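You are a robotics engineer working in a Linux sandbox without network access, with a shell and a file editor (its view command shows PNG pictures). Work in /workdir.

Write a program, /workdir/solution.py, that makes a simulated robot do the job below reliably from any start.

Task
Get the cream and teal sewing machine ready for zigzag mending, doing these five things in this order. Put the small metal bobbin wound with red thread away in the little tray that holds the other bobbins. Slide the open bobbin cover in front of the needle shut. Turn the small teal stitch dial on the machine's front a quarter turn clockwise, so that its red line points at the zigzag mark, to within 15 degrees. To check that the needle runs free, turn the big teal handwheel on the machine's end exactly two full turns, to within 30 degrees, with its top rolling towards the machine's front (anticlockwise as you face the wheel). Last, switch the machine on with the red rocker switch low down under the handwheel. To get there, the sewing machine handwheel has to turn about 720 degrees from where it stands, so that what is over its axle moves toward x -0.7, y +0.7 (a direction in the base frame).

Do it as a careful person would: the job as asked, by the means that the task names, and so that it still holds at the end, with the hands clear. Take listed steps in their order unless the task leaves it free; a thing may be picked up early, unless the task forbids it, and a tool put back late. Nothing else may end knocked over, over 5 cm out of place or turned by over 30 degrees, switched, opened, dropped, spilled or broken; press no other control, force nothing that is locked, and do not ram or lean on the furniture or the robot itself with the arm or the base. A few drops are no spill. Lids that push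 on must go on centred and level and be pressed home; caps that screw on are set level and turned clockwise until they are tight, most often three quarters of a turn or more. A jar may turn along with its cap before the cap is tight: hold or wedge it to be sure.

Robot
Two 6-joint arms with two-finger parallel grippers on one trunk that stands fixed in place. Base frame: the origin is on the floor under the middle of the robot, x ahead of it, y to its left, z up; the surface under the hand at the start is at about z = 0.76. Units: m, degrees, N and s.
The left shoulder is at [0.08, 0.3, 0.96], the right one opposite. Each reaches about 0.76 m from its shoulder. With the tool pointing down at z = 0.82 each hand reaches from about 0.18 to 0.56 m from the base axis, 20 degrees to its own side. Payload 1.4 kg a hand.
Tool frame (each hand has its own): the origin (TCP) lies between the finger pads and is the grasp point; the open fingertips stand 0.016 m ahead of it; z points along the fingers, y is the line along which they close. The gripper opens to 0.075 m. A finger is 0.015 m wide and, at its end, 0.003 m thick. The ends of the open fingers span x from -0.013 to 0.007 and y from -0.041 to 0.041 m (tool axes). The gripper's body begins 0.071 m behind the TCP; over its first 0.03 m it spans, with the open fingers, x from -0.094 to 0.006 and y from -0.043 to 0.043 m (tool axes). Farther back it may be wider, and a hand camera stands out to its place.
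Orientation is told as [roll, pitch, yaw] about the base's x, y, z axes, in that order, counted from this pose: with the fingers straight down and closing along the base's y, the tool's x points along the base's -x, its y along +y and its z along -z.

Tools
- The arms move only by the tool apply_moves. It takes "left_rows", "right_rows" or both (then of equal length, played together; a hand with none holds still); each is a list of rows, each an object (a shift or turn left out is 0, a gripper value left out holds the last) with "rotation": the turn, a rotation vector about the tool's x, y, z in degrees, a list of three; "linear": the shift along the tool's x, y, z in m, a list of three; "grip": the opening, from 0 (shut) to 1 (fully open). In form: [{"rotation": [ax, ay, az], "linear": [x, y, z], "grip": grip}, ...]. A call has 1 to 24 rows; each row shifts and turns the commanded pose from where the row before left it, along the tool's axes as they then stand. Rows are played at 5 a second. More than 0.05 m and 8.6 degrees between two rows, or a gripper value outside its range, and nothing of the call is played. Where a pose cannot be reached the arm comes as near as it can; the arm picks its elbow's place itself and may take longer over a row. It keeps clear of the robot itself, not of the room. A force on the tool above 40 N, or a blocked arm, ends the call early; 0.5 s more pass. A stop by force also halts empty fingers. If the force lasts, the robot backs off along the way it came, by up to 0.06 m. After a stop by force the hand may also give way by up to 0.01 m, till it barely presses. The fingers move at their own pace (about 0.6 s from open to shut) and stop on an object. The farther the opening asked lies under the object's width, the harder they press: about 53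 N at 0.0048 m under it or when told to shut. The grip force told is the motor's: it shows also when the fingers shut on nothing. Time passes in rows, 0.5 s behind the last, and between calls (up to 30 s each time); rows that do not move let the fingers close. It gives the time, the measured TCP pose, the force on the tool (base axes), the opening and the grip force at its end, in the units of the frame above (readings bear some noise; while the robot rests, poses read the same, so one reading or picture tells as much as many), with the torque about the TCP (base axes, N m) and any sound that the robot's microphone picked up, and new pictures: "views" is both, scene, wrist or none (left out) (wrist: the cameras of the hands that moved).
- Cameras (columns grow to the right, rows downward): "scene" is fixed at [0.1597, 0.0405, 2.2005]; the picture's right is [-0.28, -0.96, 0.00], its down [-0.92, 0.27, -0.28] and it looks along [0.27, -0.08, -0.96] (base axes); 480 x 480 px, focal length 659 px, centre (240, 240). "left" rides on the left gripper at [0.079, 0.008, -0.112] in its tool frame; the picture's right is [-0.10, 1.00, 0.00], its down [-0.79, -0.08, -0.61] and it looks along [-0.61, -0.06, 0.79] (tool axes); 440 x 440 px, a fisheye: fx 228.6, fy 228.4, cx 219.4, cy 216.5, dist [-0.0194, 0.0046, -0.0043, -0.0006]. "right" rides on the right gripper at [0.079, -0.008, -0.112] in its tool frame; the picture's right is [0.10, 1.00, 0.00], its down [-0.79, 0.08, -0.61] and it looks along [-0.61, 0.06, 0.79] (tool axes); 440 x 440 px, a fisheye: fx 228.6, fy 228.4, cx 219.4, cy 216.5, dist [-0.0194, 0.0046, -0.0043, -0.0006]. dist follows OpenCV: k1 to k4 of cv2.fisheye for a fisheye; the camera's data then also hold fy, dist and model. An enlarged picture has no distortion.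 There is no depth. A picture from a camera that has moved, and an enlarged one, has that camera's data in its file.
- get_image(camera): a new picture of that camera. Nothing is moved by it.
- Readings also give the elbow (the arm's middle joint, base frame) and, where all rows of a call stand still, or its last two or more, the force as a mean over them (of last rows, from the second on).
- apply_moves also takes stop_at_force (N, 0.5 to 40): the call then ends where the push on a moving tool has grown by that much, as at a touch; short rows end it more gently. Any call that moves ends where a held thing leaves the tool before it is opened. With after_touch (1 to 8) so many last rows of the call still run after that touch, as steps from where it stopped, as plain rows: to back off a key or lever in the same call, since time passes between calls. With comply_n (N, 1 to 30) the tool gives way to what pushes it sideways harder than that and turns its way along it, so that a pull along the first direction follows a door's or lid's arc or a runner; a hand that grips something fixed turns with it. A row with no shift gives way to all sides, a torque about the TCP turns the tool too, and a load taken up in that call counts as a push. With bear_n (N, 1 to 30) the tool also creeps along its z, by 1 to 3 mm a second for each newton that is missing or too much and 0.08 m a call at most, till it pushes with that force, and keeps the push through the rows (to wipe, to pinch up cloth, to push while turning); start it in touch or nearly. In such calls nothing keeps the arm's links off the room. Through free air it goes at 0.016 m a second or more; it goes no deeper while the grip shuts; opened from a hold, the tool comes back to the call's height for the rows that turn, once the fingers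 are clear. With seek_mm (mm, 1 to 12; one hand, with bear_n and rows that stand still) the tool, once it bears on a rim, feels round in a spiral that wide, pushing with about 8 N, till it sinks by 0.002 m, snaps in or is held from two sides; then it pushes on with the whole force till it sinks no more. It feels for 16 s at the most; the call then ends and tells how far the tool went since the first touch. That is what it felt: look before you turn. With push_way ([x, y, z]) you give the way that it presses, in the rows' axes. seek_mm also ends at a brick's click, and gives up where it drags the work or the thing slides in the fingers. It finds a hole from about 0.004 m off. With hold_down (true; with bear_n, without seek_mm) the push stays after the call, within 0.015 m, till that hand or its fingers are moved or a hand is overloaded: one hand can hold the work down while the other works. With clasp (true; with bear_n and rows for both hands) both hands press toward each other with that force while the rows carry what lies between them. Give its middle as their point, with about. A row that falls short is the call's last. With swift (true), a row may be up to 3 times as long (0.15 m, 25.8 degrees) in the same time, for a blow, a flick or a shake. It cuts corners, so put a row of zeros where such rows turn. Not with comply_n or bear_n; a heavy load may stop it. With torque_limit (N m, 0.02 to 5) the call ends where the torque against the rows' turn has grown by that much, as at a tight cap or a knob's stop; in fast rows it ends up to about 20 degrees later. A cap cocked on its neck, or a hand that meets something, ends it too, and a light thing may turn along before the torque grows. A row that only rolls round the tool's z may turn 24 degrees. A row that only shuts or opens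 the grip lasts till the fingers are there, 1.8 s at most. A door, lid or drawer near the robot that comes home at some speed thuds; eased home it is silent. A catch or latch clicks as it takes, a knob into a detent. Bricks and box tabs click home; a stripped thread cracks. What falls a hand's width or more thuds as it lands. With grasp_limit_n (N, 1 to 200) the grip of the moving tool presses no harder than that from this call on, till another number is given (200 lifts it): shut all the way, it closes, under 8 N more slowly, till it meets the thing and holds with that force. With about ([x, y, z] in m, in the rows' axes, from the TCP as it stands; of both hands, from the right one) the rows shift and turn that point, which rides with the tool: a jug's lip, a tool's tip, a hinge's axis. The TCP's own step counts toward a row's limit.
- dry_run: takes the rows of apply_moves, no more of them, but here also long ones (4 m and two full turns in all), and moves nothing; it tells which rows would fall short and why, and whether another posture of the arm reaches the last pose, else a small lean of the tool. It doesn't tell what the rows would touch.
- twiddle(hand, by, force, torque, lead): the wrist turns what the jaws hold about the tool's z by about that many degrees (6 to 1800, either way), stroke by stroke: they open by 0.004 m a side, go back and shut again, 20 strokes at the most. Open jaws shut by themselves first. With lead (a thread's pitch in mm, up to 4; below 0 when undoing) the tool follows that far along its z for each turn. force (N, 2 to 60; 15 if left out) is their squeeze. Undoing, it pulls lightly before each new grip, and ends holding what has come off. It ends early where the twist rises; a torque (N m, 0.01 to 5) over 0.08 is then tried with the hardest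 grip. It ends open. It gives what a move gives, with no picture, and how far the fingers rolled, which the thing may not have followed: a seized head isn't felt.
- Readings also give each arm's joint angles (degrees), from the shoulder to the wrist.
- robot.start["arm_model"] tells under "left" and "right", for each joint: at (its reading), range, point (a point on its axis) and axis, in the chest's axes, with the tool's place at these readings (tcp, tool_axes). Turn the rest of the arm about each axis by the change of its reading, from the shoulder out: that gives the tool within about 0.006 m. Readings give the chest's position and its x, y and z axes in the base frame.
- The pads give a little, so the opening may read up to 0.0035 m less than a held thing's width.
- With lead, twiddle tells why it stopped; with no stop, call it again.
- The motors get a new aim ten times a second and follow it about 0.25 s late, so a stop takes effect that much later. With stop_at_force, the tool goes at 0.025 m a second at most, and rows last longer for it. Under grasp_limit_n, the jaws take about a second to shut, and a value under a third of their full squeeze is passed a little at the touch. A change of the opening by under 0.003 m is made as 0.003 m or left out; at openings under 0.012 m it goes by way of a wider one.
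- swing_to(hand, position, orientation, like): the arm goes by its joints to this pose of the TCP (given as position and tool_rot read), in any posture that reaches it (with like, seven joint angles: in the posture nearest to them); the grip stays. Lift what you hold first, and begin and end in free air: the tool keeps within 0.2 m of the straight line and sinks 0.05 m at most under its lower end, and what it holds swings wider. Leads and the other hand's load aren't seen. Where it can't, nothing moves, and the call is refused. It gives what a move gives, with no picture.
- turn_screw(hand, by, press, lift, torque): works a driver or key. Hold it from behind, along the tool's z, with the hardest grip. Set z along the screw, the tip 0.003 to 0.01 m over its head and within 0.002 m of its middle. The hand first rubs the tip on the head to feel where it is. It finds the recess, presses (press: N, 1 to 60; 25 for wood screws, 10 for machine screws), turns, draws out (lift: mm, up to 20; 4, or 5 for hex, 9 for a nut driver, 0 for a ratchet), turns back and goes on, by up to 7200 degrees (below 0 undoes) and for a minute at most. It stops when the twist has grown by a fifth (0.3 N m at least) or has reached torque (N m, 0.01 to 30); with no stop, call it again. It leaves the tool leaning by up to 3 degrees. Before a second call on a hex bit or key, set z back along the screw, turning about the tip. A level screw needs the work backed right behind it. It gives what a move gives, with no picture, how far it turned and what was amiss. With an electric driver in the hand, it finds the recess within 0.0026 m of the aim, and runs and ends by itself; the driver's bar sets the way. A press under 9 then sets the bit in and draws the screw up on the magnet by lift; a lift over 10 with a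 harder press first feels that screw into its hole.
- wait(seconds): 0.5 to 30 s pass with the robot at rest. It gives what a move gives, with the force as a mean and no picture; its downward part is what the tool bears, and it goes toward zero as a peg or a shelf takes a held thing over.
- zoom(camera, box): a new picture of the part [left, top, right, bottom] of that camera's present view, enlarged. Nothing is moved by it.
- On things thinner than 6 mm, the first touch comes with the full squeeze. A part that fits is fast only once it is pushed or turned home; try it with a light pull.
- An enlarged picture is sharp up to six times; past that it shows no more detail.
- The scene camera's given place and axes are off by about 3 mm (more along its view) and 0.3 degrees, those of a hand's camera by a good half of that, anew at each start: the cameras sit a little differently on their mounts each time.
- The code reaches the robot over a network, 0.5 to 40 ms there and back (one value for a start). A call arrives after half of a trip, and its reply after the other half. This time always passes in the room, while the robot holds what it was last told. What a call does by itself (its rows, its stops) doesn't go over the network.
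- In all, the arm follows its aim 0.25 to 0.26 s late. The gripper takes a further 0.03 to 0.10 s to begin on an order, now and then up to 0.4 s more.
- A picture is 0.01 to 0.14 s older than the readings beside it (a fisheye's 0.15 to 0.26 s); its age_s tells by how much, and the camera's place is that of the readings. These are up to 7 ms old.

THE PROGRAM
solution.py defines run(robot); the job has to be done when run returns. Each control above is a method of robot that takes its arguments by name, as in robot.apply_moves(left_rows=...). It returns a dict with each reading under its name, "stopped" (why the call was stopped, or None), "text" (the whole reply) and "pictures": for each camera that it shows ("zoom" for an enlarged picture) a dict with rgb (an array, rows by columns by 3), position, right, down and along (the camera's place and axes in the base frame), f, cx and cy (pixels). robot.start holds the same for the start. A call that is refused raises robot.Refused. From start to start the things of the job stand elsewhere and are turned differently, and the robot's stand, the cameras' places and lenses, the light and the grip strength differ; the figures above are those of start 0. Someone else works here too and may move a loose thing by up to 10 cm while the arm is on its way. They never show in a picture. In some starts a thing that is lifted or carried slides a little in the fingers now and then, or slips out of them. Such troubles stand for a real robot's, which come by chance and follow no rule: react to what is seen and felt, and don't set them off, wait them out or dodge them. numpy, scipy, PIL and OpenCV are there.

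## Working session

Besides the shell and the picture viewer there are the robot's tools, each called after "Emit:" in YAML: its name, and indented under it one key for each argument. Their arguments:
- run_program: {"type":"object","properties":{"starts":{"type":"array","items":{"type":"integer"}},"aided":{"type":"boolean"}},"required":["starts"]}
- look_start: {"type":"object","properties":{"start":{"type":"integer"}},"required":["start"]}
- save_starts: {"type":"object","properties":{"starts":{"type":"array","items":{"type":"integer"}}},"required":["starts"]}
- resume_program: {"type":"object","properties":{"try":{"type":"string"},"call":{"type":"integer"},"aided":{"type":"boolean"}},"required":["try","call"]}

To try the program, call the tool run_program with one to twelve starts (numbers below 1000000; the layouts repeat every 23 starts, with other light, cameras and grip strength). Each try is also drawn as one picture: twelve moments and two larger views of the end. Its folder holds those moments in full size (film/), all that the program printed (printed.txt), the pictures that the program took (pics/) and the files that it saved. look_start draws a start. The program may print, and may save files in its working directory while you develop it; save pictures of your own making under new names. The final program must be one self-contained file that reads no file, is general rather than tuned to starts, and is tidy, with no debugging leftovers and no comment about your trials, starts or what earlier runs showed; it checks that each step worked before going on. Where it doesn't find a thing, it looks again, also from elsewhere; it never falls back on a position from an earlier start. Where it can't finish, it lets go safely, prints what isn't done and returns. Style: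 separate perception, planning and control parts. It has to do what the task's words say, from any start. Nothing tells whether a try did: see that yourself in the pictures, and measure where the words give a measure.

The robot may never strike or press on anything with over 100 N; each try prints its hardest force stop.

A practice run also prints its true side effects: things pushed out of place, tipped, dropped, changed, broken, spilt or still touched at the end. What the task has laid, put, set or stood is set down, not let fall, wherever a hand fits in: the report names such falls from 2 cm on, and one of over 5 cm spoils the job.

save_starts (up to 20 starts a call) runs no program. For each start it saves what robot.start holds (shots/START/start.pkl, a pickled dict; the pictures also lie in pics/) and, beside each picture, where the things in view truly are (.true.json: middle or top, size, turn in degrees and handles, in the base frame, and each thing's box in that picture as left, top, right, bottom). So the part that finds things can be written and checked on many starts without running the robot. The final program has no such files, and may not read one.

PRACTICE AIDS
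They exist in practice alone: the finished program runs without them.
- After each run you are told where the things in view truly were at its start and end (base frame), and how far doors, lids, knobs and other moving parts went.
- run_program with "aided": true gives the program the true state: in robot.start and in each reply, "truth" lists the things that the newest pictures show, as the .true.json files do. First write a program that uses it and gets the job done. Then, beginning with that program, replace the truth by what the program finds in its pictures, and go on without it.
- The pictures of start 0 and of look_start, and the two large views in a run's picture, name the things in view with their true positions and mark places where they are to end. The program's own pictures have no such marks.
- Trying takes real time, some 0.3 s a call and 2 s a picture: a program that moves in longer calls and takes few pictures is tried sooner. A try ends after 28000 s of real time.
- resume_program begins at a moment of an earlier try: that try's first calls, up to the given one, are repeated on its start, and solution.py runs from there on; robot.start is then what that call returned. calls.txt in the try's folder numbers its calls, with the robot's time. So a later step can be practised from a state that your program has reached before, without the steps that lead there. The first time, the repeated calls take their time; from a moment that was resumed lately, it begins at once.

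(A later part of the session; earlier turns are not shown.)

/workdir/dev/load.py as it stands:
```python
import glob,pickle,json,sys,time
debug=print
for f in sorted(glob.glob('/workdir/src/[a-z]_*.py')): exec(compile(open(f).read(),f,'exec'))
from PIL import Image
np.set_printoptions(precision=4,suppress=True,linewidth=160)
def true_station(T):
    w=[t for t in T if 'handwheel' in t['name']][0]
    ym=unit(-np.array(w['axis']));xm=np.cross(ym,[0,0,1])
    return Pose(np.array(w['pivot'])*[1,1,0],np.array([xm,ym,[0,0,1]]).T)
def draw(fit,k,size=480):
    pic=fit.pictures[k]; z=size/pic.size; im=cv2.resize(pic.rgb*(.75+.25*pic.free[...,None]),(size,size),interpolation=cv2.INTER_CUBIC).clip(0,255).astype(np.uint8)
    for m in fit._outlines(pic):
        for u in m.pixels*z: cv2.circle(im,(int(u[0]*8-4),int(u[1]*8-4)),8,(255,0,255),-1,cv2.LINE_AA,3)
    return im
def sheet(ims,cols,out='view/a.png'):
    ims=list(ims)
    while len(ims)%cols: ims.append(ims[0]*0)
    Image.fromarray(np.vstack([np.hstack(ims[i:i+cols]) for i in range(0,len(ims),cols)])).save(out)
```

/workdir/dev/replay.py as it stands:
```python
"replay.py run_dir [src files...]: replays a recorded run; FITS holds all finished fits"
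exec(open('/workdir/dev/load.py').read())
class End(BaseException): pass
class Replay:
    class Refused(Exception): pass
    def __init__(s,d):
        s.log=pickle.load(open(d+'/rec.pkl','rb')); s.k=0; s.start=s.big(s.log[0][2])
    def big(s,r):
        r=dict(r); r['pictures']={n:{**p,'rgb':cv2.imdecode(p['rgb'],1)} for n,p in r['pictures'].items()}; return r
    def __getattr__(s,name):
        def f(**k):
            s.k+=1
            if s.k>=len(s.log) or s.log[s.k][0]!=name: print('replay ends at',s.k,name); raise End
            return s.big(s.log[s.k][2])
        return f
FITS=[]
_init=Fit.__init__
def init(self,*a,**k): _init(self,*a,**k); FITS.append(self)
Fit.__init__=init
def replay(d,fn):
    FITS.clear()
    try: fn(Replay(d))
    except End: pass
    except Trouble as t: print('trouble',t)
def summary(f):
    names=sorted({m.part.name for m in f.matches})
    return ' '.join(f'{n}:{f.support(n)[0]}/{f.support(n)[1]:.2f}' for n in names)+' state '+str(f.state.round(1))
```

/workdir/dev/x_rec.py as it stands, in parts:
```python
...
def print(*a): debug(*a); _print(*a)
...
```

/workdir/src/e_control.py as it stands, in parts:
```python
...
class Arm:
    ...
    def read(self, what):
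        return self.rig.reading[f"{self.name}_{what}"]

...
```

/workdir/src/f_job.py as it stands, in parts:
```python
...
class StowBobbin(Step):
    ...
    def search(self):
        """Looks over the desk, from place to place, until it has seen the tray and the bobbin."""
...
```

```bash
cd /workdir && grep -A200 "done turn the" runs/026_start2322/log.txt | cut -c1-190 | head -90; cat dev/r3.py; cat dev/t_pics.py
```

```text
 416 done turn the handwheel twice round 561.7
 421   V ['switch'] True (187, np.float64(0.7056603773584905)) 1.0 [-0.8 -0.4  0.9  0.1 -0.3 -0.6]
 425   V ['switch'] True (175, np.float64(0.6653992395437263)) 0.28 [-0.3  0.   0.3 -0.6  0.4 -0.1]
 430   V ['switch'] True (162, np.float64(0.6206896551724138)) 0.27 [ 0.  -0.4 -0.4  0.4 -0.2  0.1]
 433   R [ -0.6 -15.9  -0. ] [ 0.1  0.7  0.2 -0.2 -0.2  0.4]
 434   R [ -1.2 -13.4  -0.1] [ 0.2  0.8 -0.1 -0.2 -0.   0.5]
 435   R [-0.5 -8.9  0.6] [ 0.1  0.9 -0.2 -0.1  0.2  0.6]
 436   R [ 0.2 -6.8 -1.5] [ 0.3  0.6 -0.1 -0.1  0.4  0.4]
 437   R [-0.8 -3.8 -2.1] [ 0.4  0.5  0.1 -0.6  0.4  0.5]
 438   N 0.0 [-0.  -1.  -0.6]
 439   N 0.0 [ 0.3 -0.4 -0.8]
 440   N 0.9 [ 0.4  0.4 -2.6]
 441   N 1.9 [ 0.5  1.1 -2.1]
 442   N 3.0 [ 1.   1.8 -1.8]
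 443   N 4.4 [ 1.2  3.1 -2.4]
 444   N 5.4 [ 1.2  3.9 -2.7]
 445   N 6.9 [ 1.1  5.4 -2. ]
 446   N 8.0 [ 1.   6.1 -2.1]
 447   N 10.0 [ 0.6  7.6 -1.7]
 448   N 11.4 [ 0.8  8.5 -1.8]
 449   N 13.6 [ 0.3 10.1 -1.6]
 450   N 15.3 [ 0.4 11.4 -1.2]
 451   N 17.5 [ 0.2 12.9 -0.9]
 452 STOP 452 stopped in row 6 (right hand): the arm was blocked (hand on something outside); the commanded pose is now the measured one
 452 RAISED stopped in row 6 (right hand): run>carry_out>do>poke>push>press>play
 452 Trying to switch the machine on: stopped in row 6 (right hand): the arm was blocked (hand on something outside); the commanded pose is now the measured one.
 458   V ['dial'] True (216, np.float64(0.7714285714285715)) 1.0 [ 0.6  0.2 -0.6 -0.4 -0.9  0.3]
 458 display [0.0021 0.006  0.0108] 1.0
 463   V ['switch'] True (195, np.float64(0.7222222222222222)) 1.0 [-0.6  0.2  0.7  0.4  0.9 -0.3]
 468   V ['switch'] True (161, np.float64(0.6007462686567164)) 0.25 [-0.4 -0.3  0.4 -1.   0.7  0.1]
 475   V ['switch'] True (163, np.float64(0.6197718631178707)) 0.28 [ 0.4 -0.6 -0.8  0.9 -0.8 -0.2]
 479   R [-0.3 -9.7  1.7] [-0.  -0.7 -0.8  1.   1.5 -0.9]
 480   R [-0.2 -9.8  1.5] [ 0.  -0.6 -1.1  1.4  1.7 -1.1]
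 481   R [ 1.6 -8.4  5.3] [ 0.2 -0.3 -0.4  0.5  2.  -0.9]
 482   R [ 2.7 -5.3  4.2] [ 0.1 -0.1  0.1  0.1  1.5 -0.6]
 483   R [ 0.5 -3.5  1.3] [ 0.   0.1 -0.3  0.6  1.1 -0.7]
 484   N 0.0 [-0.5 -2.3  0.9]
 485   N 0.5 [-1.   1.3  1.8]
 486   N 0.0 [-0.4  1.3  1.4]
 487   N 1.1 [-0.4  1.9  1.4]
 488   N 2.2 [-0.1  2.8  1.9]
 489   N 3.4 [-0.   3.7  1.9]
 490   N 4.6 [-0.2  4.8  1.2]
 491   N 5.8 [-0.2  5.6  1.5]
 492   N 7.4 [-0.2  7.   1.6]
 493   N 8.7 [-0.3  7.8  1.7]
 494   N 10.6 [-0.4  9.3  1.8]
 495   N 12.2 [-0.7 10.4  2.2]
 496 HEARD 496 click
 496   N 14.2 [-0.3 13.7  3.7]
 504   V ['dial'] False (212, np.float64(0.7765567765567766)) 1.0 [ 0.6 -0.  -0.5 -0.5 -0.9  0.3]
 508   V ['dial'] True (182, np.float64(0.7878787878787878)) 0.81 [ 0.6 -0.1 -0.8 -0.3 -0.5  0.3]
 508 display [0.2877 0.3906 0.4604] 1.0
 508 done switch the machine on 692.0
 510 All done.
"r3.py run_dir last_call [calls to draw...] : replays with the run's own solution.py"
import sys
src=open(sys.argv[1]+'/solution.py').read().split('\nimport pickle\n')[0]
exec(open('/workdir/dev/load.py').read().replace("for f in sorted","exec(src)\nfor f in [] and sorted"))
exec(open('/workdir/dev/replay.py').read().replace("exec(open('/workdir/dev/load.py').read())",""))
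import io,contextlib
R=Replay(sys.argv[1]); R.log=R.log[:int(sys.argv[2].split(':')[-1])+1]; lo=int(sys.argv[2].split(':')[0]) if ':' in sys.argv[2] else 0; _i=Fit.__init__
def init2(self,*a,**k): _i(self,*a,**k); self.call=R.k
Fit.__init__=init2
with contextlib.redirect_stdout(io.StringIO()):
    try: run(R)
    except End: pass
last={}
for k,f in enumerate(FITS):
    if any(f.carrier.slack[3:]) and f.call>=lo: last[f.call]=f
print('replayed',R.k,'of',len(R.log))
if len(sys.argv)<4:
    for c,f in last.items(): print(c,R.log[c-2][2].get('clock'),summary(f))
ims=[]
for k in sys.argv[3:]: ims+=[draw(last[int(k)],j,440) for j in range(len(last[int(k)].pictures))]
if ims: sheet(ims,4)
"t_pics.py run:call[:k] ... : sheet of recorded pictures (the first picture at or after each call)"
import sys,pickle,cv2,numpy as np
from PIL import Image
ims=[];L={}
for a in sys.argv[2:]:
    d,c=a.split(':'); log=L.get(d) or L.setdefault(d,pickle.load(open('/workdir/runs/'+d+'/rec.pkl','rb'))); c=int(c)
    while not log[c][2]['pictures']: c+=1
    im=cv2.resize(cv2.imdecode(list(log[c][2]['pictures'].values())[0]['rgb'],1),(300,300),interpolation=cv2.INTER_AREA)
    cv2.putText(im,'%s %d'%(d[9:],c),(3,14),0,.5,(255,255,0),1); ims.append(im)
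n=int(sys.argv[1])
while len(ims)%n: ims.append(ims[0]*0)
Image.fromarray(np.vstack([np.hstack(ims[i:i+n]) for i in range(0,len(ims),n)])).save('/workdir/view/a.png')
```

```bash
cd /workdir && cat dev/t_aim.py; cat dev/load.py; python - <<'EOF'
import pickle,numpy as np
np.set_printoptions(precision=1,suppress=True,linewidth=170)
log=pickle.load(open('runs/026_start870/rec.pkl','rb'))
for c in list(range(108,121))+list(range(143,156)):
    n,k,r=log[c]
    if n=='apply_moves':
        print(c,len(k['left_rows']),np.array(r['left_joint angles']),np.array(r['left_position'])*1e3,r['left_tool_rot'],r['left_wrist_force'],[ (x,r[x]) for x in r if x not in('text','pictures','truth','clock') and not x.startswith(('left_','right_','chest'))and r[x]])
print(log[117][2]['text'][:900])
EOF
```

```text
"t_aim.py run_dir lo:hi : aims against joints, by replay with the run's own solution"
import sys
src=open(sys.argv[1]+'/solution.py').read().split('\nimport pickle\n')[0]
exec(open('/workdir/dev/load.py').read().replace("for f in sorted","exec(src)\nfor f in [] and sorted"))
exec(open('/workdir/dev/replay.py').read().replace("exec(open('/workdir/dev/load.py').read())",""))
import io,contextlib,traceback
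lo,hi=map(int,sys.argv[2].split(':'))
R=Replay(sys.argv[1]); R.log=R.log[:hi+1]; out=[]
_p=Arm.play
def play(self,aims,*a,**k):
    r=_p(self,aims,*a,**k)
    if R.k>lo:
        who=[f.name for f in traceback.extract_stack()][-4:-1]
        out.append(f"{R.k-1} {'>'.join(who)} q {self.joints.round(1)} lead {(self.aim-self.joints).round(1)} cmd-read {((self.model.station.R.T@(self.chain.pose(self.aim)(TIP)-self.reported(TIP)))*1e3).round(0)} tip {(self.tip*1e3).round(0)}")
    return r
Arm.play=play
with contextlib.redirect_stdout(io.StringIO()):
    try: run(R)
    except End: pass
print('\n'.join(out))
import glob,pickle,json,sys,time
debug=print
for f in sorted(glob.glob('/workdir/src/[a-z]_*.py')): exec(compile(open(f).read(),f,'exec'))
from PIL import Image
np.set_printoptions(precision=4,suppress=True,linewidth=160)
def true_station(T):
    w=[t for t in T if 'handwheel' in t['name']][0]
    ym=unit(-np.array(w['axis']));xm=np.cross(ym,[0,0,1])
    return Pose(np.array(w['pivot'])*[1,1,0],np.array([xm,ym,[0,0,1]]).T)
def draw(fit,k,size=480):
    pic=fit.pictures[k]; z=size/pic.size; im=cv2.resize(pic.rgb*(.75+.25*pic.free[...,None]),(size,size),interpolation=cv2.INTER_CUBIC).clip(0,255).astype(np.uint8)
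    for m in fit._outlines(pic):
        for u in m.pixels*z: cv2.circle(im,(int(u[0]*8-4),int(u[1]*8-4)),8,(255,0,255),-1,cv2.LINE_AA,3)
    return im
def sheet(ims,cols,out='view/a.png'):
    ims=list(ims)
    while len(ims)%cols: ims.append(ims[0]*0)
    Image.fromarray(np.vstack([np.hstack(ims[i:i+cols]) for i in range(0,len(ims),cols)])).save(out)
108 11 [  8.6  87.    0.   44.7 -32.9  74.3 -90.8] [800.9 185.6 818.5] [81.5, -1.5, -114.3] [-9.5, 3.2, 3.3] [("left joints allow a turn about the tool's z of", [20.0, -110.0])]
109 11 [  8.8  88.1   0.   42.2 -31.4  74.7 -90.8] [803.5 183.1 818.4] [81.4, -1.5, -114.1] [-10.4, 3.5, 4.0] [("left joints allow a turn about the tool's z of", [20.0, -90.0])]
110 12 [  9.   89.2   0.   39.7 -29.8  75.  -90.8] [805.9 180.9 818.5] [81.3, -1.5, -114.0] [-11.3, 3.1, 3.4] [("left joints allow a turn about the tool's z of", [20.0, -90.0])]
111 12 [  9.2  90.7   0.   36.6 -28.3  75.2 -90.8] [808.6 178.7 818.4] [81.3, -1.5, -114.0] [-8.0, 4.0, 2.8] [("left joints allow a turn about the tool's z of", [20.0, -80.0])]
112 14 [  9.4  92.1   0.   33.8 -26.9  75.7 -90.8] [810.6 177.4 818.2] [81.4, -1.4, -113.6] [-5.4, 2.8, 2.1] [("left joints allow a turn about the tool's z of", [20.0, -70.0])]
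113 4 [  9.5  92.8   0.   32.  -25.8  75.8 -90.6] [812.1 176.3 818.5] [81.3, -1.6, -113.6] [-1.0, 3.0, 0.3] [("left joints allow a turn about the tool's z of", [20.0, -70.0])]
114 9 [  9.6  93.4   0.   30.9 -25.4  75.8 -90.6] [812.3 174.9 818. ] [81.3, -1.5, -113.7] [-2.5, 2.7, 0.9] [("left joints allow a turn about the tool's z of", [20.0, -60.0])]
115 8 [  9.8  95.2   0.   27.1 -23.3  76.1 -90.6] [814.5 173.4 817.8] [81.3, -1.6, -113.5] [5.9, 1.9, -0.9] [("left joints allow a turn about the tool's z of", [20.0, -60.0])]
116 13 [  9.9  96.9   0.   24.6 -22.9  75.9 -90.6] [814.5 170.7 815.3] [81.7, -1.5, -113.9] [7.3, 1.4, -2.2] [("left joints allow a turn about the tool's z of", [20.0, -50.0])]
117 16 [ 11.2  99.1   0.   22.1 -21.2  74.4 -90.6] [808.4 148.7 800.3] [80.4, -2.1, -116.7] [3.1, -0.9, -3.8] [("left joints allow a turn about the tool's z of", [20.0, -40.0])]
118 4 [  9.9  98.3   0.   22.4 -21.6  74.7 -90.5] [813.8 167.4 809.3] [81.2, -1.9, -115.0] [-3.4, 0.3, 1.1] [("left joints allow a turn about the tool's z of", [20.0, -40.0])]
119 8 [  5.8  76.    0.   67.3 -47.2  71.4 -90.8] [770.3 215.7 838.1] [84.2, -1.1, -114.5] [-10.1, 0.7, 4.0] [("left joints allow a turn about the tool's z of", [20.0, -210.0])]
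120 3 [  4.8  70.5   0.   77.7 -46.8  70.  -91.7] [746.2 226.9 825.2] [79.4, -2.1, -114.7] [-5.6, 0.4, 1.5] [('stopped', 'stopped in row 3 (left hand): the arm was blocked; the commanded pose is now the measured one'), ("left joints allow a turn about the tool's z of", [20.0, -210.0]), ('stops so far', 1), ('stopped in row 3 (left hand)', 'the arm was blocked; the commanded pose is now the measured one')]
143 4 [  8.1  84.6   0.   50.  -36.4  73.9 -91.1] [795.  191.4 821. ] [82.1, -1.2, -114.2] [3.9, -0.1, -0.4] [("left joints allow a turn about the tool's z of", [20.0, -150.0]), ('stops so far', 1)]
144 2 [  8.2  86.3   0.   44.8 -33.8  73.9 -90.9] [803.5 189.3 831.1] [83.0, -1.1, -114.2] [-13.7, 2.2, 4.9] [("left joints allow a turn about the tool's z of", [20.0, -110.0]), ('stops so far', 1)]
145 4 [  8.5  87.1   0.   44.3 -33.1  74.  -90.9] [802.  185.2 821.6] [82.0, -1.4, -114.5] [-7.9, 2.1, 4.1] [("left joints allow a turn about the tool's z of", [20.0, -110.0]), ('stops so far', 1)]
146 4 [  8.8  88.8   0.   41.6 -32.1  74.6 -90.9] [804.  183.1 818.2] [82.0, -1.3, -114.2] [-2.7, 0.7, 2.1] [("left joints allow a turn about the tool's z of", [20.0, -100.0]), ('stops so far', 1)]
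147 4 [  9.   88.9   0.   41.4 -31.   75.  -90.9] [803.3 182.2 814.2] [81.1, -1.5, -113.9] [-5.0, 2.0, 1.1] [("left joints allow a turn about the tool's z of", [20.0, -100.0]), ('stops so far', 1)]
148 4 [  9.   89.6   0.   38.4 -29.5  75.  -90.7] [807.8 180.8 821.7] [81.7, -1.5, -114.0] [-2.5, 0.4, 1.3] [("left joints allow a turn about the tool's z of", [20.0, -90.0]), ('stops so far', 1)]
149 4 [  9.1  90.2   0.   37.4 -29.2  74.8 -90.7] [808.5 179.  821.4] [81.8, -1.5, -114.3] [-4.4, 1.1, 1.8] [("left joints allow a turn about the tool's z of", [20.0, -90.0]), ('stops so far', 1)]
150 9 [  9.2  91.6   0.   35.  -28.2  74.9 -90.7] [809.8 177.  819.7] [81.9, -1.5, -114.3] [-4.4, 0.6, 2.7] [("left joints allow a turn about the tool's z of", [20.0, -80.0]), ('stops so far', 1)]
151 10 [  9.4  92.6   0.   32.9 -27.1  74.9 -90.7] [811.2 175.2 819.1] [81.9, -1.5, -114.4] [-3.1, 1.6, 1.9] [("left joints allow a turn about the tool's z of", [20.0, -70.0]), ('stops so far', 1)]
152 11 [  9.5  95.1   0.   28.  -24.4  75.  -90.7] [813.7 173.5 816.2] [81.6, -1.6, -114.5] [5.1, -0.5, -0.6] [("left joints allow a turn about the tool's z of", [20.0, -60.0]), ('stops so far', 1)]
153 16 [  9.7  98.4   0.   23.5 -21.6  75.2 -90.7] [812.  171.  799.1] [80.0, -2.0, -114.4] [7.4, -1.2, -2.9] [("left joints allow a turn about the tool's z of", [20.0, -40.0]), ('stops so far', 1)]
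154 7 [ 10.   98.9   0.   21.9 -21.   75.  -90.7] [812.6 166.5 803.4] [80.5, -1.9, -114.9] [5.9, -1.4, -3.7] [("left joints allow a turn about the tool's z of", [20.0, -40.0]), ('stops so far', 1)]
155 8 [  7.   73.4   0.   63.2 -41.2  73.  -91.2] [783.4 204.8 875.8] [84.8, -0.4, -114.0] [-10.5, 1.3, 3.3] [("left joints allow a turn about the tool's z of", [20.0, -210.0]), ('stops so far', 1)]
clock: 180.2
left_position: [0.8084, 0.1487, 0.8003]
left_tool_rot: [80.4, -2.1, -116.7]
left_wrist_force: [3.1, -0.9, -3.8]
left_mean force: [1.88, -0.36, -2.42]
left_wrist_torque: [0.01, 0.03, 0.06]
left_finger_gap: 0.0
left_finger_force: 11.4
left_joint angles: [11.2, 99.1, 0.0, 22.1, -21.2, 74.4, -90.6]
left_elbow: [0.335, 0.2451, 0.9181]
right_position: [0.2994, -0.3797, 1.0393]
right_tool_rot: [-0.4, -30.1, 0.1]
right_wrist_force: [-0.1, 0.3, 0.3]
right_mean force: [0.53, -0.11, 0.07]
right_wrist_torque: [-0.01, 0.03, -0.04]
right_finger_gap: 0.075
right_finger_force: 0.0
right_joint angles: [-22.1, -20.0, 0.0, 109.5, 62.1, 79.5, -19.4]
right_elbow: [-0.0052, -0.2742, 1.2081]
left joints allow a turn about the tool's z of: [20.0, -40.0]
chest position: [0.0001, -0.0001, 0.9599]
chest axes: [[1.0, 0.0, 0.0], [0.0, 1.0, 0.0], [0.0, 0.0, 1.0]]
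```

```bash
cd /workdir && cat src/b_models.py | sed -n 1,155p; for d in runs/0*_start*; do s=${d##*start}; l=$((s%23)); case $l in 3|5|6|11|15|17|19) [ -f $d/rec.pkl ] && grep -q "cover" $d/log.txt 2>/dev/null && echo $d $l;; esac; done
```

```text
# --------------------------------------------------------------------------------------
# Models of the things of the job
# --------------------------------------------------------------------------------------

DESK = 0.76
WOOD = vec(1.25, 1.0, 0.73)


def tint(rgb):
    """Green against red: teal is well above 0, cream near 0, wood below, red far below."""
    return (rgb[..., 1] - rgb[..., 0]) / (rgb[..., 1] + rgb[..., 0] + 10)


def darkness(rgb):
    return -np.log(np.maximum(rgb.max(axis=-1), 0) + 8)


def blueness(rgb):
    """Blue against red: cream is a little below 0, wood well below."""
    return (rgb[..., 2] - rgb[..., 0]) / (rgb[..., 2] + rgb[..., 0] + 10)


@dataclass(eq=False)
class Part:
    """A convex shape whose outline, within `zone`, shows as a step of `contrast` in a cue."""
    name: str
    points: np.ndarray
    contrast: float
    inside: tuple = (-np.inf, np.inf)
    landmark: bool = False
    cue: object = tint
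    zone: tuple = ((-np.inf,) * 3, (np.inf,) * 3)


@dataclass(eq=False)
class Thing:
    """A rigid body; `slack` is how unsure its pose is along and about x, y and z."""
    parts: list
    pose: Pose = field(default_factory=Pose)
    slack: tuple = (0,) * 6
    blockers: tuple = ()


@dataclass(eq=False)
class Knob:
    """A round teal control that is to be turned about `axis`; its face bears a radial mark."""
    name: str
    face: np.ndarray
    inward: np.ndarray
    axis: np.ndarray
    height: float
    width: float
    mark_radii: tuple


TEAL, RED = (0.06, 1.0), (-1.0, -0.25)

WHEEL = Knob("wheel", vec(0, -0.022, 1.0), Y, -Y, 0.022, 0.071, (0.021, 0.029))
DIAL = Knob("dial", vec(-0.0897, 0.057, 0.96), X, X, 0.019, 0.037, (0.008, 0.014))
SWITCH_TOP = vec(-0.0203, -0.009, 0.817)
DISPLAY = vec(-0.0712, 0.032, 0.8742), vec(-0.0711, 0.082, 0.8962)
TAB_SHUT = vec(-0.1105, 0.34, 0.834)
COVER_TRAVEL = 0.042
TRAY_HALF = vec(0.075, 0.045)
TRAY_INNER_HALF = vec(0.070, 0.040)
TRAY_FLOOR, TRAY_RIM = DESK + 0.004, DESK + 0.012
BOBBIN_RADIUS, BOBBIN_HEIGHT = 0.0106, 0.0115

MACHINE_BOXES = {
    "bed": ((-0.096, 0.0, DESK), (0.095, 0.42, 0.84)),
    "pillar": ((-0.071, 0.0, 0.83), (0.071, 0.116, 1.052)),
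    "arm": ((-0.056, 0.1, 0.97), (0.059, 0.305, 1.052)),
    "head": ((-0.061, 0.296, 0.91), (0.059, 0.39, 1.052)),
    "top": ((-0.068, 0.098, 1.0), (0.036, 0.33, 1.072)),
    "wheel": ((-0.033, -0.022, 0.967), (0.033, 0.0, 1.033)),
    "dial": ((-0.09, 0.039, 0.942), (-0.07, 0.075, 0.978)),
    "cover": ((-0.152, 0.318, 0.828), (-0.09, 0.362, 0.842)),
}


def make_machine():
    wheel = turned_shape((0, 0, 1.0), Y, [(-0.0012, 0.0354), (-0.0186, 0.0354), (-0.0222, 0.0318)])
    dial = turned_shape((0, 0.057, 0.96), X,
                        [(-0.0705, 0.0186), (-0.0883, 0.0186), (-0.0896, 0.0173)])
    ring = turned_shape((0.014, 0.1193, 0), Z, [(1.0503, 0.0202), (1.0705, 0.0202)])
    button = turned_shape((0, 0.338, 0.95), X, [(-0.056, 0.0085), (-0.0615, 0.0085)])
    head = rounded_box((-0.0563, 0.2956, 0.9106), (0.059, 0.3815, 1.0519), 0.0199)
    slider = rounded_box((-0.0677, 0.2263, 1.0036), (-0.055, 0.2377, 1.0184), 0.0015)
    plate = rounded_box((-0.047, 0.2997, 0.8393), (0.042, 0.3803, 0.8394))
    bed = rounded_box((-0.0957, 0.0, 0.7667), (0.094, 0.42, 0.8405), 0.0072)
    rocker = Pose((-0.0205, -0.004, 0.8054), rot(7 * X))(
        rounded_box((-0.0085, -0.0036, -0.0156), (0.0085, 0.0, 0.0156), 0.0015))
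    rocker = np.vstack([rocker, rocker * (1, 0, 1) + (0, -0.001, 0.0005)])
    parts = [Part("wheel", wheel, 0.17, TEAL, True, zone=((-1, -1, 0), (1, -0.003, 2))),
             Part("dial", dial, 0.17, TEAL, True),
             Part("head", head, 0.17, TEAL, True), Part("ring", ring, 0.17, TEAL),
             Part("slider", slider, 0.17), Part("button", button, -0.25),
             Part("display", rounded_box(*DISPLAY), 0.06), Part("plate", plate, 0.2, cue=darkness),
             Part("bed", bed, 0.15, (-0.2, 0.1), cue=blueness),
             Part("switch", rocker, -0.4, RED, True)]
    insets = {"bed": 0.008, "pillar": 0.004, "arm": 0.004, "head": 0.018}
    return Thing(parts, blockers=tuple((np.add(MACHINE_BOXES[name][0], inset),
                                        np.subtract(MACHINE_BOXES[name][1], inset))
                                       for name, inset in insets.items()))


def make_cover(opening, slack):
    tab = rounded_box(TAB_SHUT + (0, -0.015, -0.006), TAB_SHUT + (0.013, 0.015, 0.006), 0.002)
    return Thing([Part("tab", tab, 0.17, TEAL, True)], Pose(-X * opening), (slack, 0, 0, 0, 0, 0))


def make_tray(pose, slack):
    corner, points = 0.0081, []
    for z, inset in ((TRAY_RIM, 0.0019), (TRAY_RIM - 0.0019, 0), (DESK + 0.0005, 0.0016)):
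        for signs in itertools.product((-1, 1), repeat=2):
            for a in np.linspace(0, np.pi / 2, 5):
                edge = TRAY_HALF + 0.0002 - corner + (corner - inset) * vec(np.cos(a), np.sin(a))
                points.append([*(edge * signs), z])
    return Thing([Part("tray", np.array(points), 0.18, (-0.22, 0.15), True, blueness)], pose,
                 (slack, slack, 0, 0, 0, 500 * slack))


def make_bobbin(pose):
    """The red bobbin; its pose is that of its middle, with z along its axle."""
    top, under = BOBBIN_HEIGHT / 2, BOBBIN_HEIGHT / 2 - 0.0012

    def disc(radius, *heights):
        return turned_shape((0, 0, 0), Z, [(height, radius) for height in heights], 16)

    return Thing([Part("flange", disc(BOBBIN_RADIUS, under, top), 0.1, (-0.22, 0.1)),
                  Part("thread", disc(0.0098, -under, under), -0.3, RED),
                  Part("hole", disc(0.003, top), -0.25)], pose, (0.004, 0.004, 0.0007, 0, 0, 10))


def make_fingers(gap):
    """The ends of both fingers, in tool axes."""
    profile = [(0.0041, 0.016, 0.0025), (0.0067, 0.0134, 0.0025), (-0.0058, 0.016, 0.0025),
               (0.0044, -0.014, 0.0094), (-0.031, -0.014, 0.0094)]
    shapes = [np.array([(x, side * (gap / 2 + y), z) for x, z, thickness in profile
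                        for y in (0.0003, thickness)]) for side in (-1, 1)]
    zone = ((-0.02, -0.1, -0.004), (0.1, 0.1, 0.1))
    return Thing([Part("finger", shape, 0.5, cue=darkness, zone=zone) for shape in shapes])


def hand_hulls(gap):
    """Convex shapes that together cover the hand, in tool axes."""
    profile = [(-0.009, 0.0165, 0.004), (0.007, 0.0165, 0.004),
               (0.007, -0.06, 0.022), (-0.08, -0.06, 0.022)]
    fingers = [np.array([(x, side * (gap / 2 + y), z) for x, z, thickness in profile
                         for y in (0, thickness)]) for side in (-1, 1)]
    half = max(0.043, gap / 2 + 0.024)
    return fingers + [rounded_box((-0.094, -half, -0.095), (0.008, half, -0.06)),
                      rounded_box((-0.075, -0.032, -0.2), (-0.012, 0.032, -0.09))]


runs/017_start28 5
runs/018_start51 5
runs/018_start57 11
runs/019_start72 3
runs/019_start84 15
runs/026_start870 19
```

```bash
cd /workdir && python - <<'EOF'
import pickle,numpy as np,re,glob
np.set_printoptions(precision=1,suppress=True,linewidth=170)
for d in ['017_start28','018_start51','018_start57','019_start72','019_start84','026_start870']:
    log=pickle.load(open(f'runs/{d}/rec.pkl','rb'))
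    L=open(f'runs/{d}/log.txt').read().split('\n')
    i=[k for k,l in enumerate(L) if 'done put' in l][0]
    ns=[]
    for l in L[i:]:
        if re.search(r'\d+\s+N ',l): ns.append(l)
        elif ns: break
    print(d,[l for l in L if ' bobbin [' in l][-1])
    for l in ns[-7:]:
        c=int(l.split()[0]); r=log[c][2]
        print('  ',l,'|',np.array(r['left_joint angles']),np.array(r['left_position'])*1e3,r['left_tool_rot'],r['left_wrist_force'])
    print('  ',[l for l in L if ' cover ' in l][:3])
EOF
```

```text
017_start28   51  bobbin [-269.4  357.8  764. ] [11.6  6.4 -8.9] [ 2.4  4.7 -4.2]
     93   N 7.1 [38.7  0.3  0.6] | [  8.7  78.4   0.   56.5 -37.3  72.9 -87.7] [788.6 182.  848.8] [82.7, -4.5, -115.3] [-9.7, 6.1, 2.2]
     94   N 7.6 [40.8  0.4  0.8] | [  8.8  79.    0.   55.4 -36.9  73.  -87.7] [790.2 180.6 848.9] [82.9, -4.4, -115.4] [-8.4, 6.1, 2.9]
     95   N 7.7 [42.9  0.1  0.5] | [  8.9  79.3   0.   54.4 -36.2  73.  -87.7] [791.4 178.9 848.7] [82.7, -4.5, -115.4] [-10.8, 5.0, 3.0]
     96   N 7.6 [45.2  0.4  0.3] | [  9.   80.    0.   53.1 -35.7  73.  -87.7] [793.3 177.5 848.4] [82.9, -4.4, -115.5] [-14.0, 7.0, 3.2]
     97   N 7.2 [45.7  0.6  0.5] | [  9.   80.3   0.   52.7 -35.7  73.1 -87.7] [793.8 177.3 848.6] [83.0, -4.4, -115.5] [-13.5, 7.4, 2.3]
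     98   N 8.8 [46.4  0.   0. ] | [  9.1  80.4   0.   52.6 -35.8  73.4 -87.6] [793.8 176.4 848.1] [83.1, -4.5, -115.4] [-20.6, 8.5, 4.2]
     99 STOP 99 stopped in row 2 (left hand): the force on the tool passed its limit at 40 N (the readings are from after the stop); the commanded pose is now the measured one | [  9.   80.6   0.   52.4 -35.3  74.7 -87.7] [795.  182.1 846.2] [82.6, -4.3, -113.9] [4.1, -1.8, -1.6]
   ['  54  cover 41.8 (84, np.float64(0.9032258064516129))', ' 105  cover -0.5 (65, np.float64(0.6770833333333334))', ' 105 done slide the bobbin cover shut 141.4']
018_start51   79  bobbin [-272.1  359.5  765.5] [11.5  6.3 -8.7] [ 2.5  5.  -4.2]
    123   N 6.0 [41.6 -1.1  0.7] | [  7.1  79.2   0.   54.6 -35.8  66.1 -88.7] [790.  181.1 848.4] [82.6, -4.5, -120.6] [-12.3, 5.2, 3.3]
    124   N 5.7 [43.2 -1.1  0.6] | [  7.2  79.8   0.   53.5 -35.4  66.1 -88.7] [791.2 180.  848.3] [82.8, -4.5, -120.8] [-10.9, 4.7, 3.1]
    125   N 6.0 [45.2 -0.9  0.8] | [  7.4  80.1   0.   52.6 -34.8  66.5 -88.7] [792.7 178.6 848.5] [82.7, -4.4, -120.5] [-9.5, 5.7, 3.2]
    126   N 6.1 [45.7 -0.8  0.4] | [  7.4  80.3   0.   52.3 -34.5  66.4 -88.7] [793.1 178.4 848.1] [82.6, -4.5, -120.6] [-21.3, 7.3, 5.4]
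    127   N 7.8 [46.8 -1.4  0.3] | [  7.4  80.5   0.   52.  -34.5  66.  -88.7] [793.5 177.3 848. ] [82.7, -4.6, -121.0] [-25.9, 8.7, 5.7]
    128 STOP 128 stopped in row 2 (left hand): the force on the tool passed its limit at 40 N (the readings are from after the stop); the commanded pose is now the measured one | [  7.1  80.7   0.   51.5 -34.1  66.7 -88.7] [795.  182.6 846.7] [82.5, -4.4, -120.0] [6.8, -0.8, -1.4]
    128   N 8.3 [44.   3.7 -1.1] | [  7.1  80.7   0.   51.5 -34.1  66.7 -88.7] [795.  182.6 846.7] [82.5, -4.4, -120.0] [6.8, -0.8, -1.4]
   ['  82  cover 41.5 (88, np.float64(0.946236559139785))', ' 134  cover -0.4 (69, np.float64(0.71875))', ' 134 done slide the bobbin cover shut 158.9']
018_start57   57  bobbin [-269.5  360.9  766.1] [-5.1 -3.7 -3.1] [-0.1  0.8 -0.3]
     94   N 2.6 [34.8 -0.9  1.4] | [  5.   87.4   0.   41.4 -35.1  55.3 -77.4] [798.  175.4 839.8] [86.8, -14.7, -129.0] [-11.0, 2.8, 4.7]
     95   N 2.7 [36.  -0.6  1.6] | [  5.1  87.8   0.   40.5 -34.5  55.3 -77.4] [799.1 174.8 840. ] [86.8, -14.8, -129.0] [-10.4, 3.6, 3.2]
     96   N 3.4 [38.3 -1.1  1.8] | [  5.4  88.2   0.   39.5 -33.6  56.  -77.4] [800.3 172.7 840.2] [86.5, -14.8, -128.6] [-10.5, 3.4, 3.2]
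     97   N 3.3 [39.3 -1.   1.6] | [  5.4  88.7   0.   38.4 -33.2  55.8 -77.4] [801.1 172.1 840. ] [86.6, -14.8, -128.8] [-15.2, 5.3, 4.4]
     98   N 4.1 [39.8 -1.1  1.6] | [  5.3  89.2   0.   37.6 -33.   55.3 -77.4] [801.4 171.8 840. ] [86.8, -14.7, -129.2] [-16.6, 6.3, 4.2]
     99   N 5.7 [40.3 -1.7  1.9] | [  5.3  89.4   0.   37.2 -33.   55.  -77.4] [801.4 171.1 840.2] [86.9, -14.7, -129.6] [-12.7, 5.6, 4.0]
    100   N 6.1 [40.6 -1.6  1.8] | [  5.2  89.7   0.   36.7 -32.9  54.8 -77.4] [801.7 171.  840.1] [87.0, -14.6, -129.7] [-19.7, 8.5, 4.3]
   ['  60  cover 41.0 (89, np.float64(0.9270833333333334))', ' 106  cover -0.4 (74, np.float64(0.7789473684210526))', ' 106 done slide the bobbin cover shut 150.8']
019_start72   91  bobbin [-277.1  357.   764.9] [-10.6  13.8 -13.5] [-5.5 -1.3  5. ]
    135   N 1.3 [37.6 -0.5 -0.2] | [  6.8  84.2   0.   48.2 -40.3  58.8 -84.3] [791.6 163.4 852.7] [88.2, -6.8, -127.9] [-12.7, 3.1, 3.3]
    136   N 1.4 [38.9 -0.5 -0.2] | [  6.9  84.6   0.   47.4 -39.9  58.8 -84.3] [792.5 162.5 852.7] [88.2, -6.8, -127.9] [-11.0, 3.3, 3.3]
    137   N 1.9 [41.8 -1.  -0.4] | [  7.1  85.3   0.   45.9 -39.4  59.1 -84.2] [794.1 160.  852.5] [88.4, -6.8, -127.8] [-11.0, 3.7, 4.2]
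    138   N 1.3 [42.5 -0.7 -0.1] | [  7.1  85.6   0.   45.3 -38.9  59.  -84.2] [794.9 159.8 852.8] [88.3, -6.8, -127.9] [-13.5, 4.4, 4.6]
    139   N 2.1 [42.9 -0.9 -0.2] | [  7.1  85.8   0.   44.9 -38.8  58.8 -84.3] [795.1 159.4 852.7] [88.3, -6.7, -128.1] [-19.1, 6.3, 6.3]
    140   N 3.5 [43.7 -1.2 -0.1] | [  7.   86.2   0.   44.2 -38.5  58.2 -84.3] [795.5 158.7 852.7] [88.4, -6.6, -128.6] [-18.6, 8.3, 4.6]
    141   N 3.7 [43.9 -1.3 -0.1] | [  7.   86.4   0.   43.8 -38.4  57.9 -84.3] [795.6 158.5 852.7] [88.5, -6.6, -128.9] [-21.3, 7.6, 5.5]
   ['  95  cover 41.0 (88, np.float64(0.9166666666666666))', ' 148  cover -0.9 (40, np.float64(0.5797101449275363))', ' 148 done slide the bobbin cover shut 207.4']
019_start84   69  bobbin [-268.8  359.3  764.7] [ -5.1   4.2 -11.1] [-2.   2.3  0.3]
    104   N 2.8 [21.  -1.6  0.3] | [  5.6  77.    0.   59.7 -38.6  60.6 -95.9] [779.8 185.7 853.3] [83.0, 1.9, -125.5] [-11.5, 3.7, 3.4]
    105   N 3.2 [24.6 -1.6  0.3] | [  5.9  77.6   0.   58.3 -37.9  61.1 -95.8] [782.3 183.1 853.3] [83.0, 1.9, -125.3] [-11.5, 4.9, 2.8]
    106   N 3.4 [29.9 -1.6  0.1] | [  6.2  78.6   0.   55.8 -36.1  61.4 -95.9] [786.1 179.4 853.2] [82.7, 1.9, -125.3] [-17.3, 4.5, 3.8]
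    107   N 2.9 [34.  -1.4  0.2] | [  6.4  79.7   0.   53.7 -35.5  61.4 -95.8] [789.1 176.7 853.2] [83.0, 2.0, -125.5] [-11.9, 4.5, 3.8]
    108   N 2.8 [36.6 -1.4  0.3] | [  6.5  80.4   0.   52.2 -34.8  61.4 -95.8] [791.  174.9 853.2] [83.1, 2.0, -125.6] [-11.8, 3.7, 3.0]
    109   N 2.3 [38.8 -0.8  0.2] | [  6.5  81.    0.   50.6 -33.5  61.2 -95.8] [793.  173.8 853.2] [82.9, 1.8, -125.9] [-12.2, 3.5, 3.6]
    110   N 2.0 [39.9 -0.7  0.1] | [  6.7  81.2   0.   50.3 -33.5  61.6 -95.8] [793.8 173.1 853.1] [82.9, 2.0, -125.6] [-12.4, 3.7, 3.8]
   ['  73  cover 41.1 (82, np.float64(0.9010989010989011))', ' 121  cover -0.7 (54, np.float64(0.627906976744186))', ' 121 done slide the bobbin cover shut 177.5']
026_start870   80  bobbin [-270.6  367.3  771.5] [ 1.  -5.   7.7] [ 2.5 -3.1  0.1]
    111   N 2.3 [30.   1.1 -0. ] | [  9.2  90.7   0.   36.6 -28.3  75.2 -90.8] [808.6 178.7 818.4] [81.3, -1.5, -114.0] [-8.0, 4.0, 2.8]
    112   N 2.5 [32.3  1.7 -0.2] | [  9.4  92.1   0.   33.8 -26.9  75.7 -90.8] [810.6 177.4 818.2] [81.4, -1.4, -113.6] [-5.4, 2.8, 2.1]
    113   N 3.2 [34.1  2.   0.1] | [  9.5  92.8   0.   32.  -25.8  75.8 -90.6] [812.1 176.3 818.5] [81.3, -1.6, -113.6] [-1.0, 3.0, 0.3]
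    114   N 3.5 [35.3  1.1 -0.4] | [  9.6  93.4   0.   30.9 -25.4  75.8 -90.6] [812.3 174.9 818. ] [81.3, -1.5, -113.7] [-2.5, 2.7, 0.9]
    115   N 4.3 [37.9  1.6 -0.6] | [  9.8  95.2   0.   27.1 -23.3  76.1 -90.6] [814.5 173.4 817.8] [81.3, -1.6, -113.5] [5.9, 1.9, -0.9]
    116   N 4.0 [39.8 -0.4 -3. ] | [  9.9  96.9   0.   24.6 -22.9  75.9 -90.6] [814.5 170.7 815.3] [81.7, -1.5, -113.9] [7.3, 1.4, -2.2]
    117   N 4.0 [ 51.2 -21.1 -18.4] | [ 11.2  99.1   0.   22.1 -21.2  74.4 -90.6] [808.4 148.7 800.3] [80.4, -2.1, -116.7] [3.1, -0.9, -3.8]
   ['  84  cover 41.2 (90, np.float64(0.9375))', ' 120 Trying to slide the bobbin cover shut: stopped in row 3 (left hand): the arm was blocked; the commanded pose is now the measured one.', ' 125  cover 9.0 (90, np.float64(0.9375))']
```

```bash
cd /workdir && python dev/r3.py runs/026_start870 142 88 93 135 141 2>&1 | tail -3; cat dev/replay.py | head -50
```

```text
replayed 143 of 143
"replay.py run_dir [src files...]: replays a recorded run; FITS holds all finished fits"
exec(open('/workdir/dev/load.py').read())
class End(BaseException): pass
class Replay:
    class Refused(Exception): pass
    def __init__(s,d):
        s.log=pickle.load(open(d+'/rec.pkl','rb')); s.k=0; s.start=s.big(s.log[0][2])
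    def big(s,r):
        r=dict(r); r['pictures']={n:{**p,'rgb':cv2.imdecode(p['rgb'],1)} for n,p in r['pictures'].items()}; return r
    def __getattr__(s,name):
        def f(**k):
            s.k+=1
            if s.k>=len(s.log) or s.log[s.k][0]!=name: print('replay ends at',s.k,name); raise End
            return s.big(s.log[s.k][2])
        return f
FITS=[]
_init=Fit.__init__
def init(self,*a,**k): _init(self,*a,**k); FITS.append(self)
Fit.__init__=init
def replay(d,fn):
    FITS.clear()
    try: fn(Replay(d))
    except End: pass
    except Trouble as t: print('trouble',t)
def summary(f):
    names=sorted({m.part.name for m in f.matches})
    return ' '.join(f'{n}:{f.support(n)[0]}/{f.support(n)[1]:.2f}' for n in names)+' state '+str(f.state.round(1))
```

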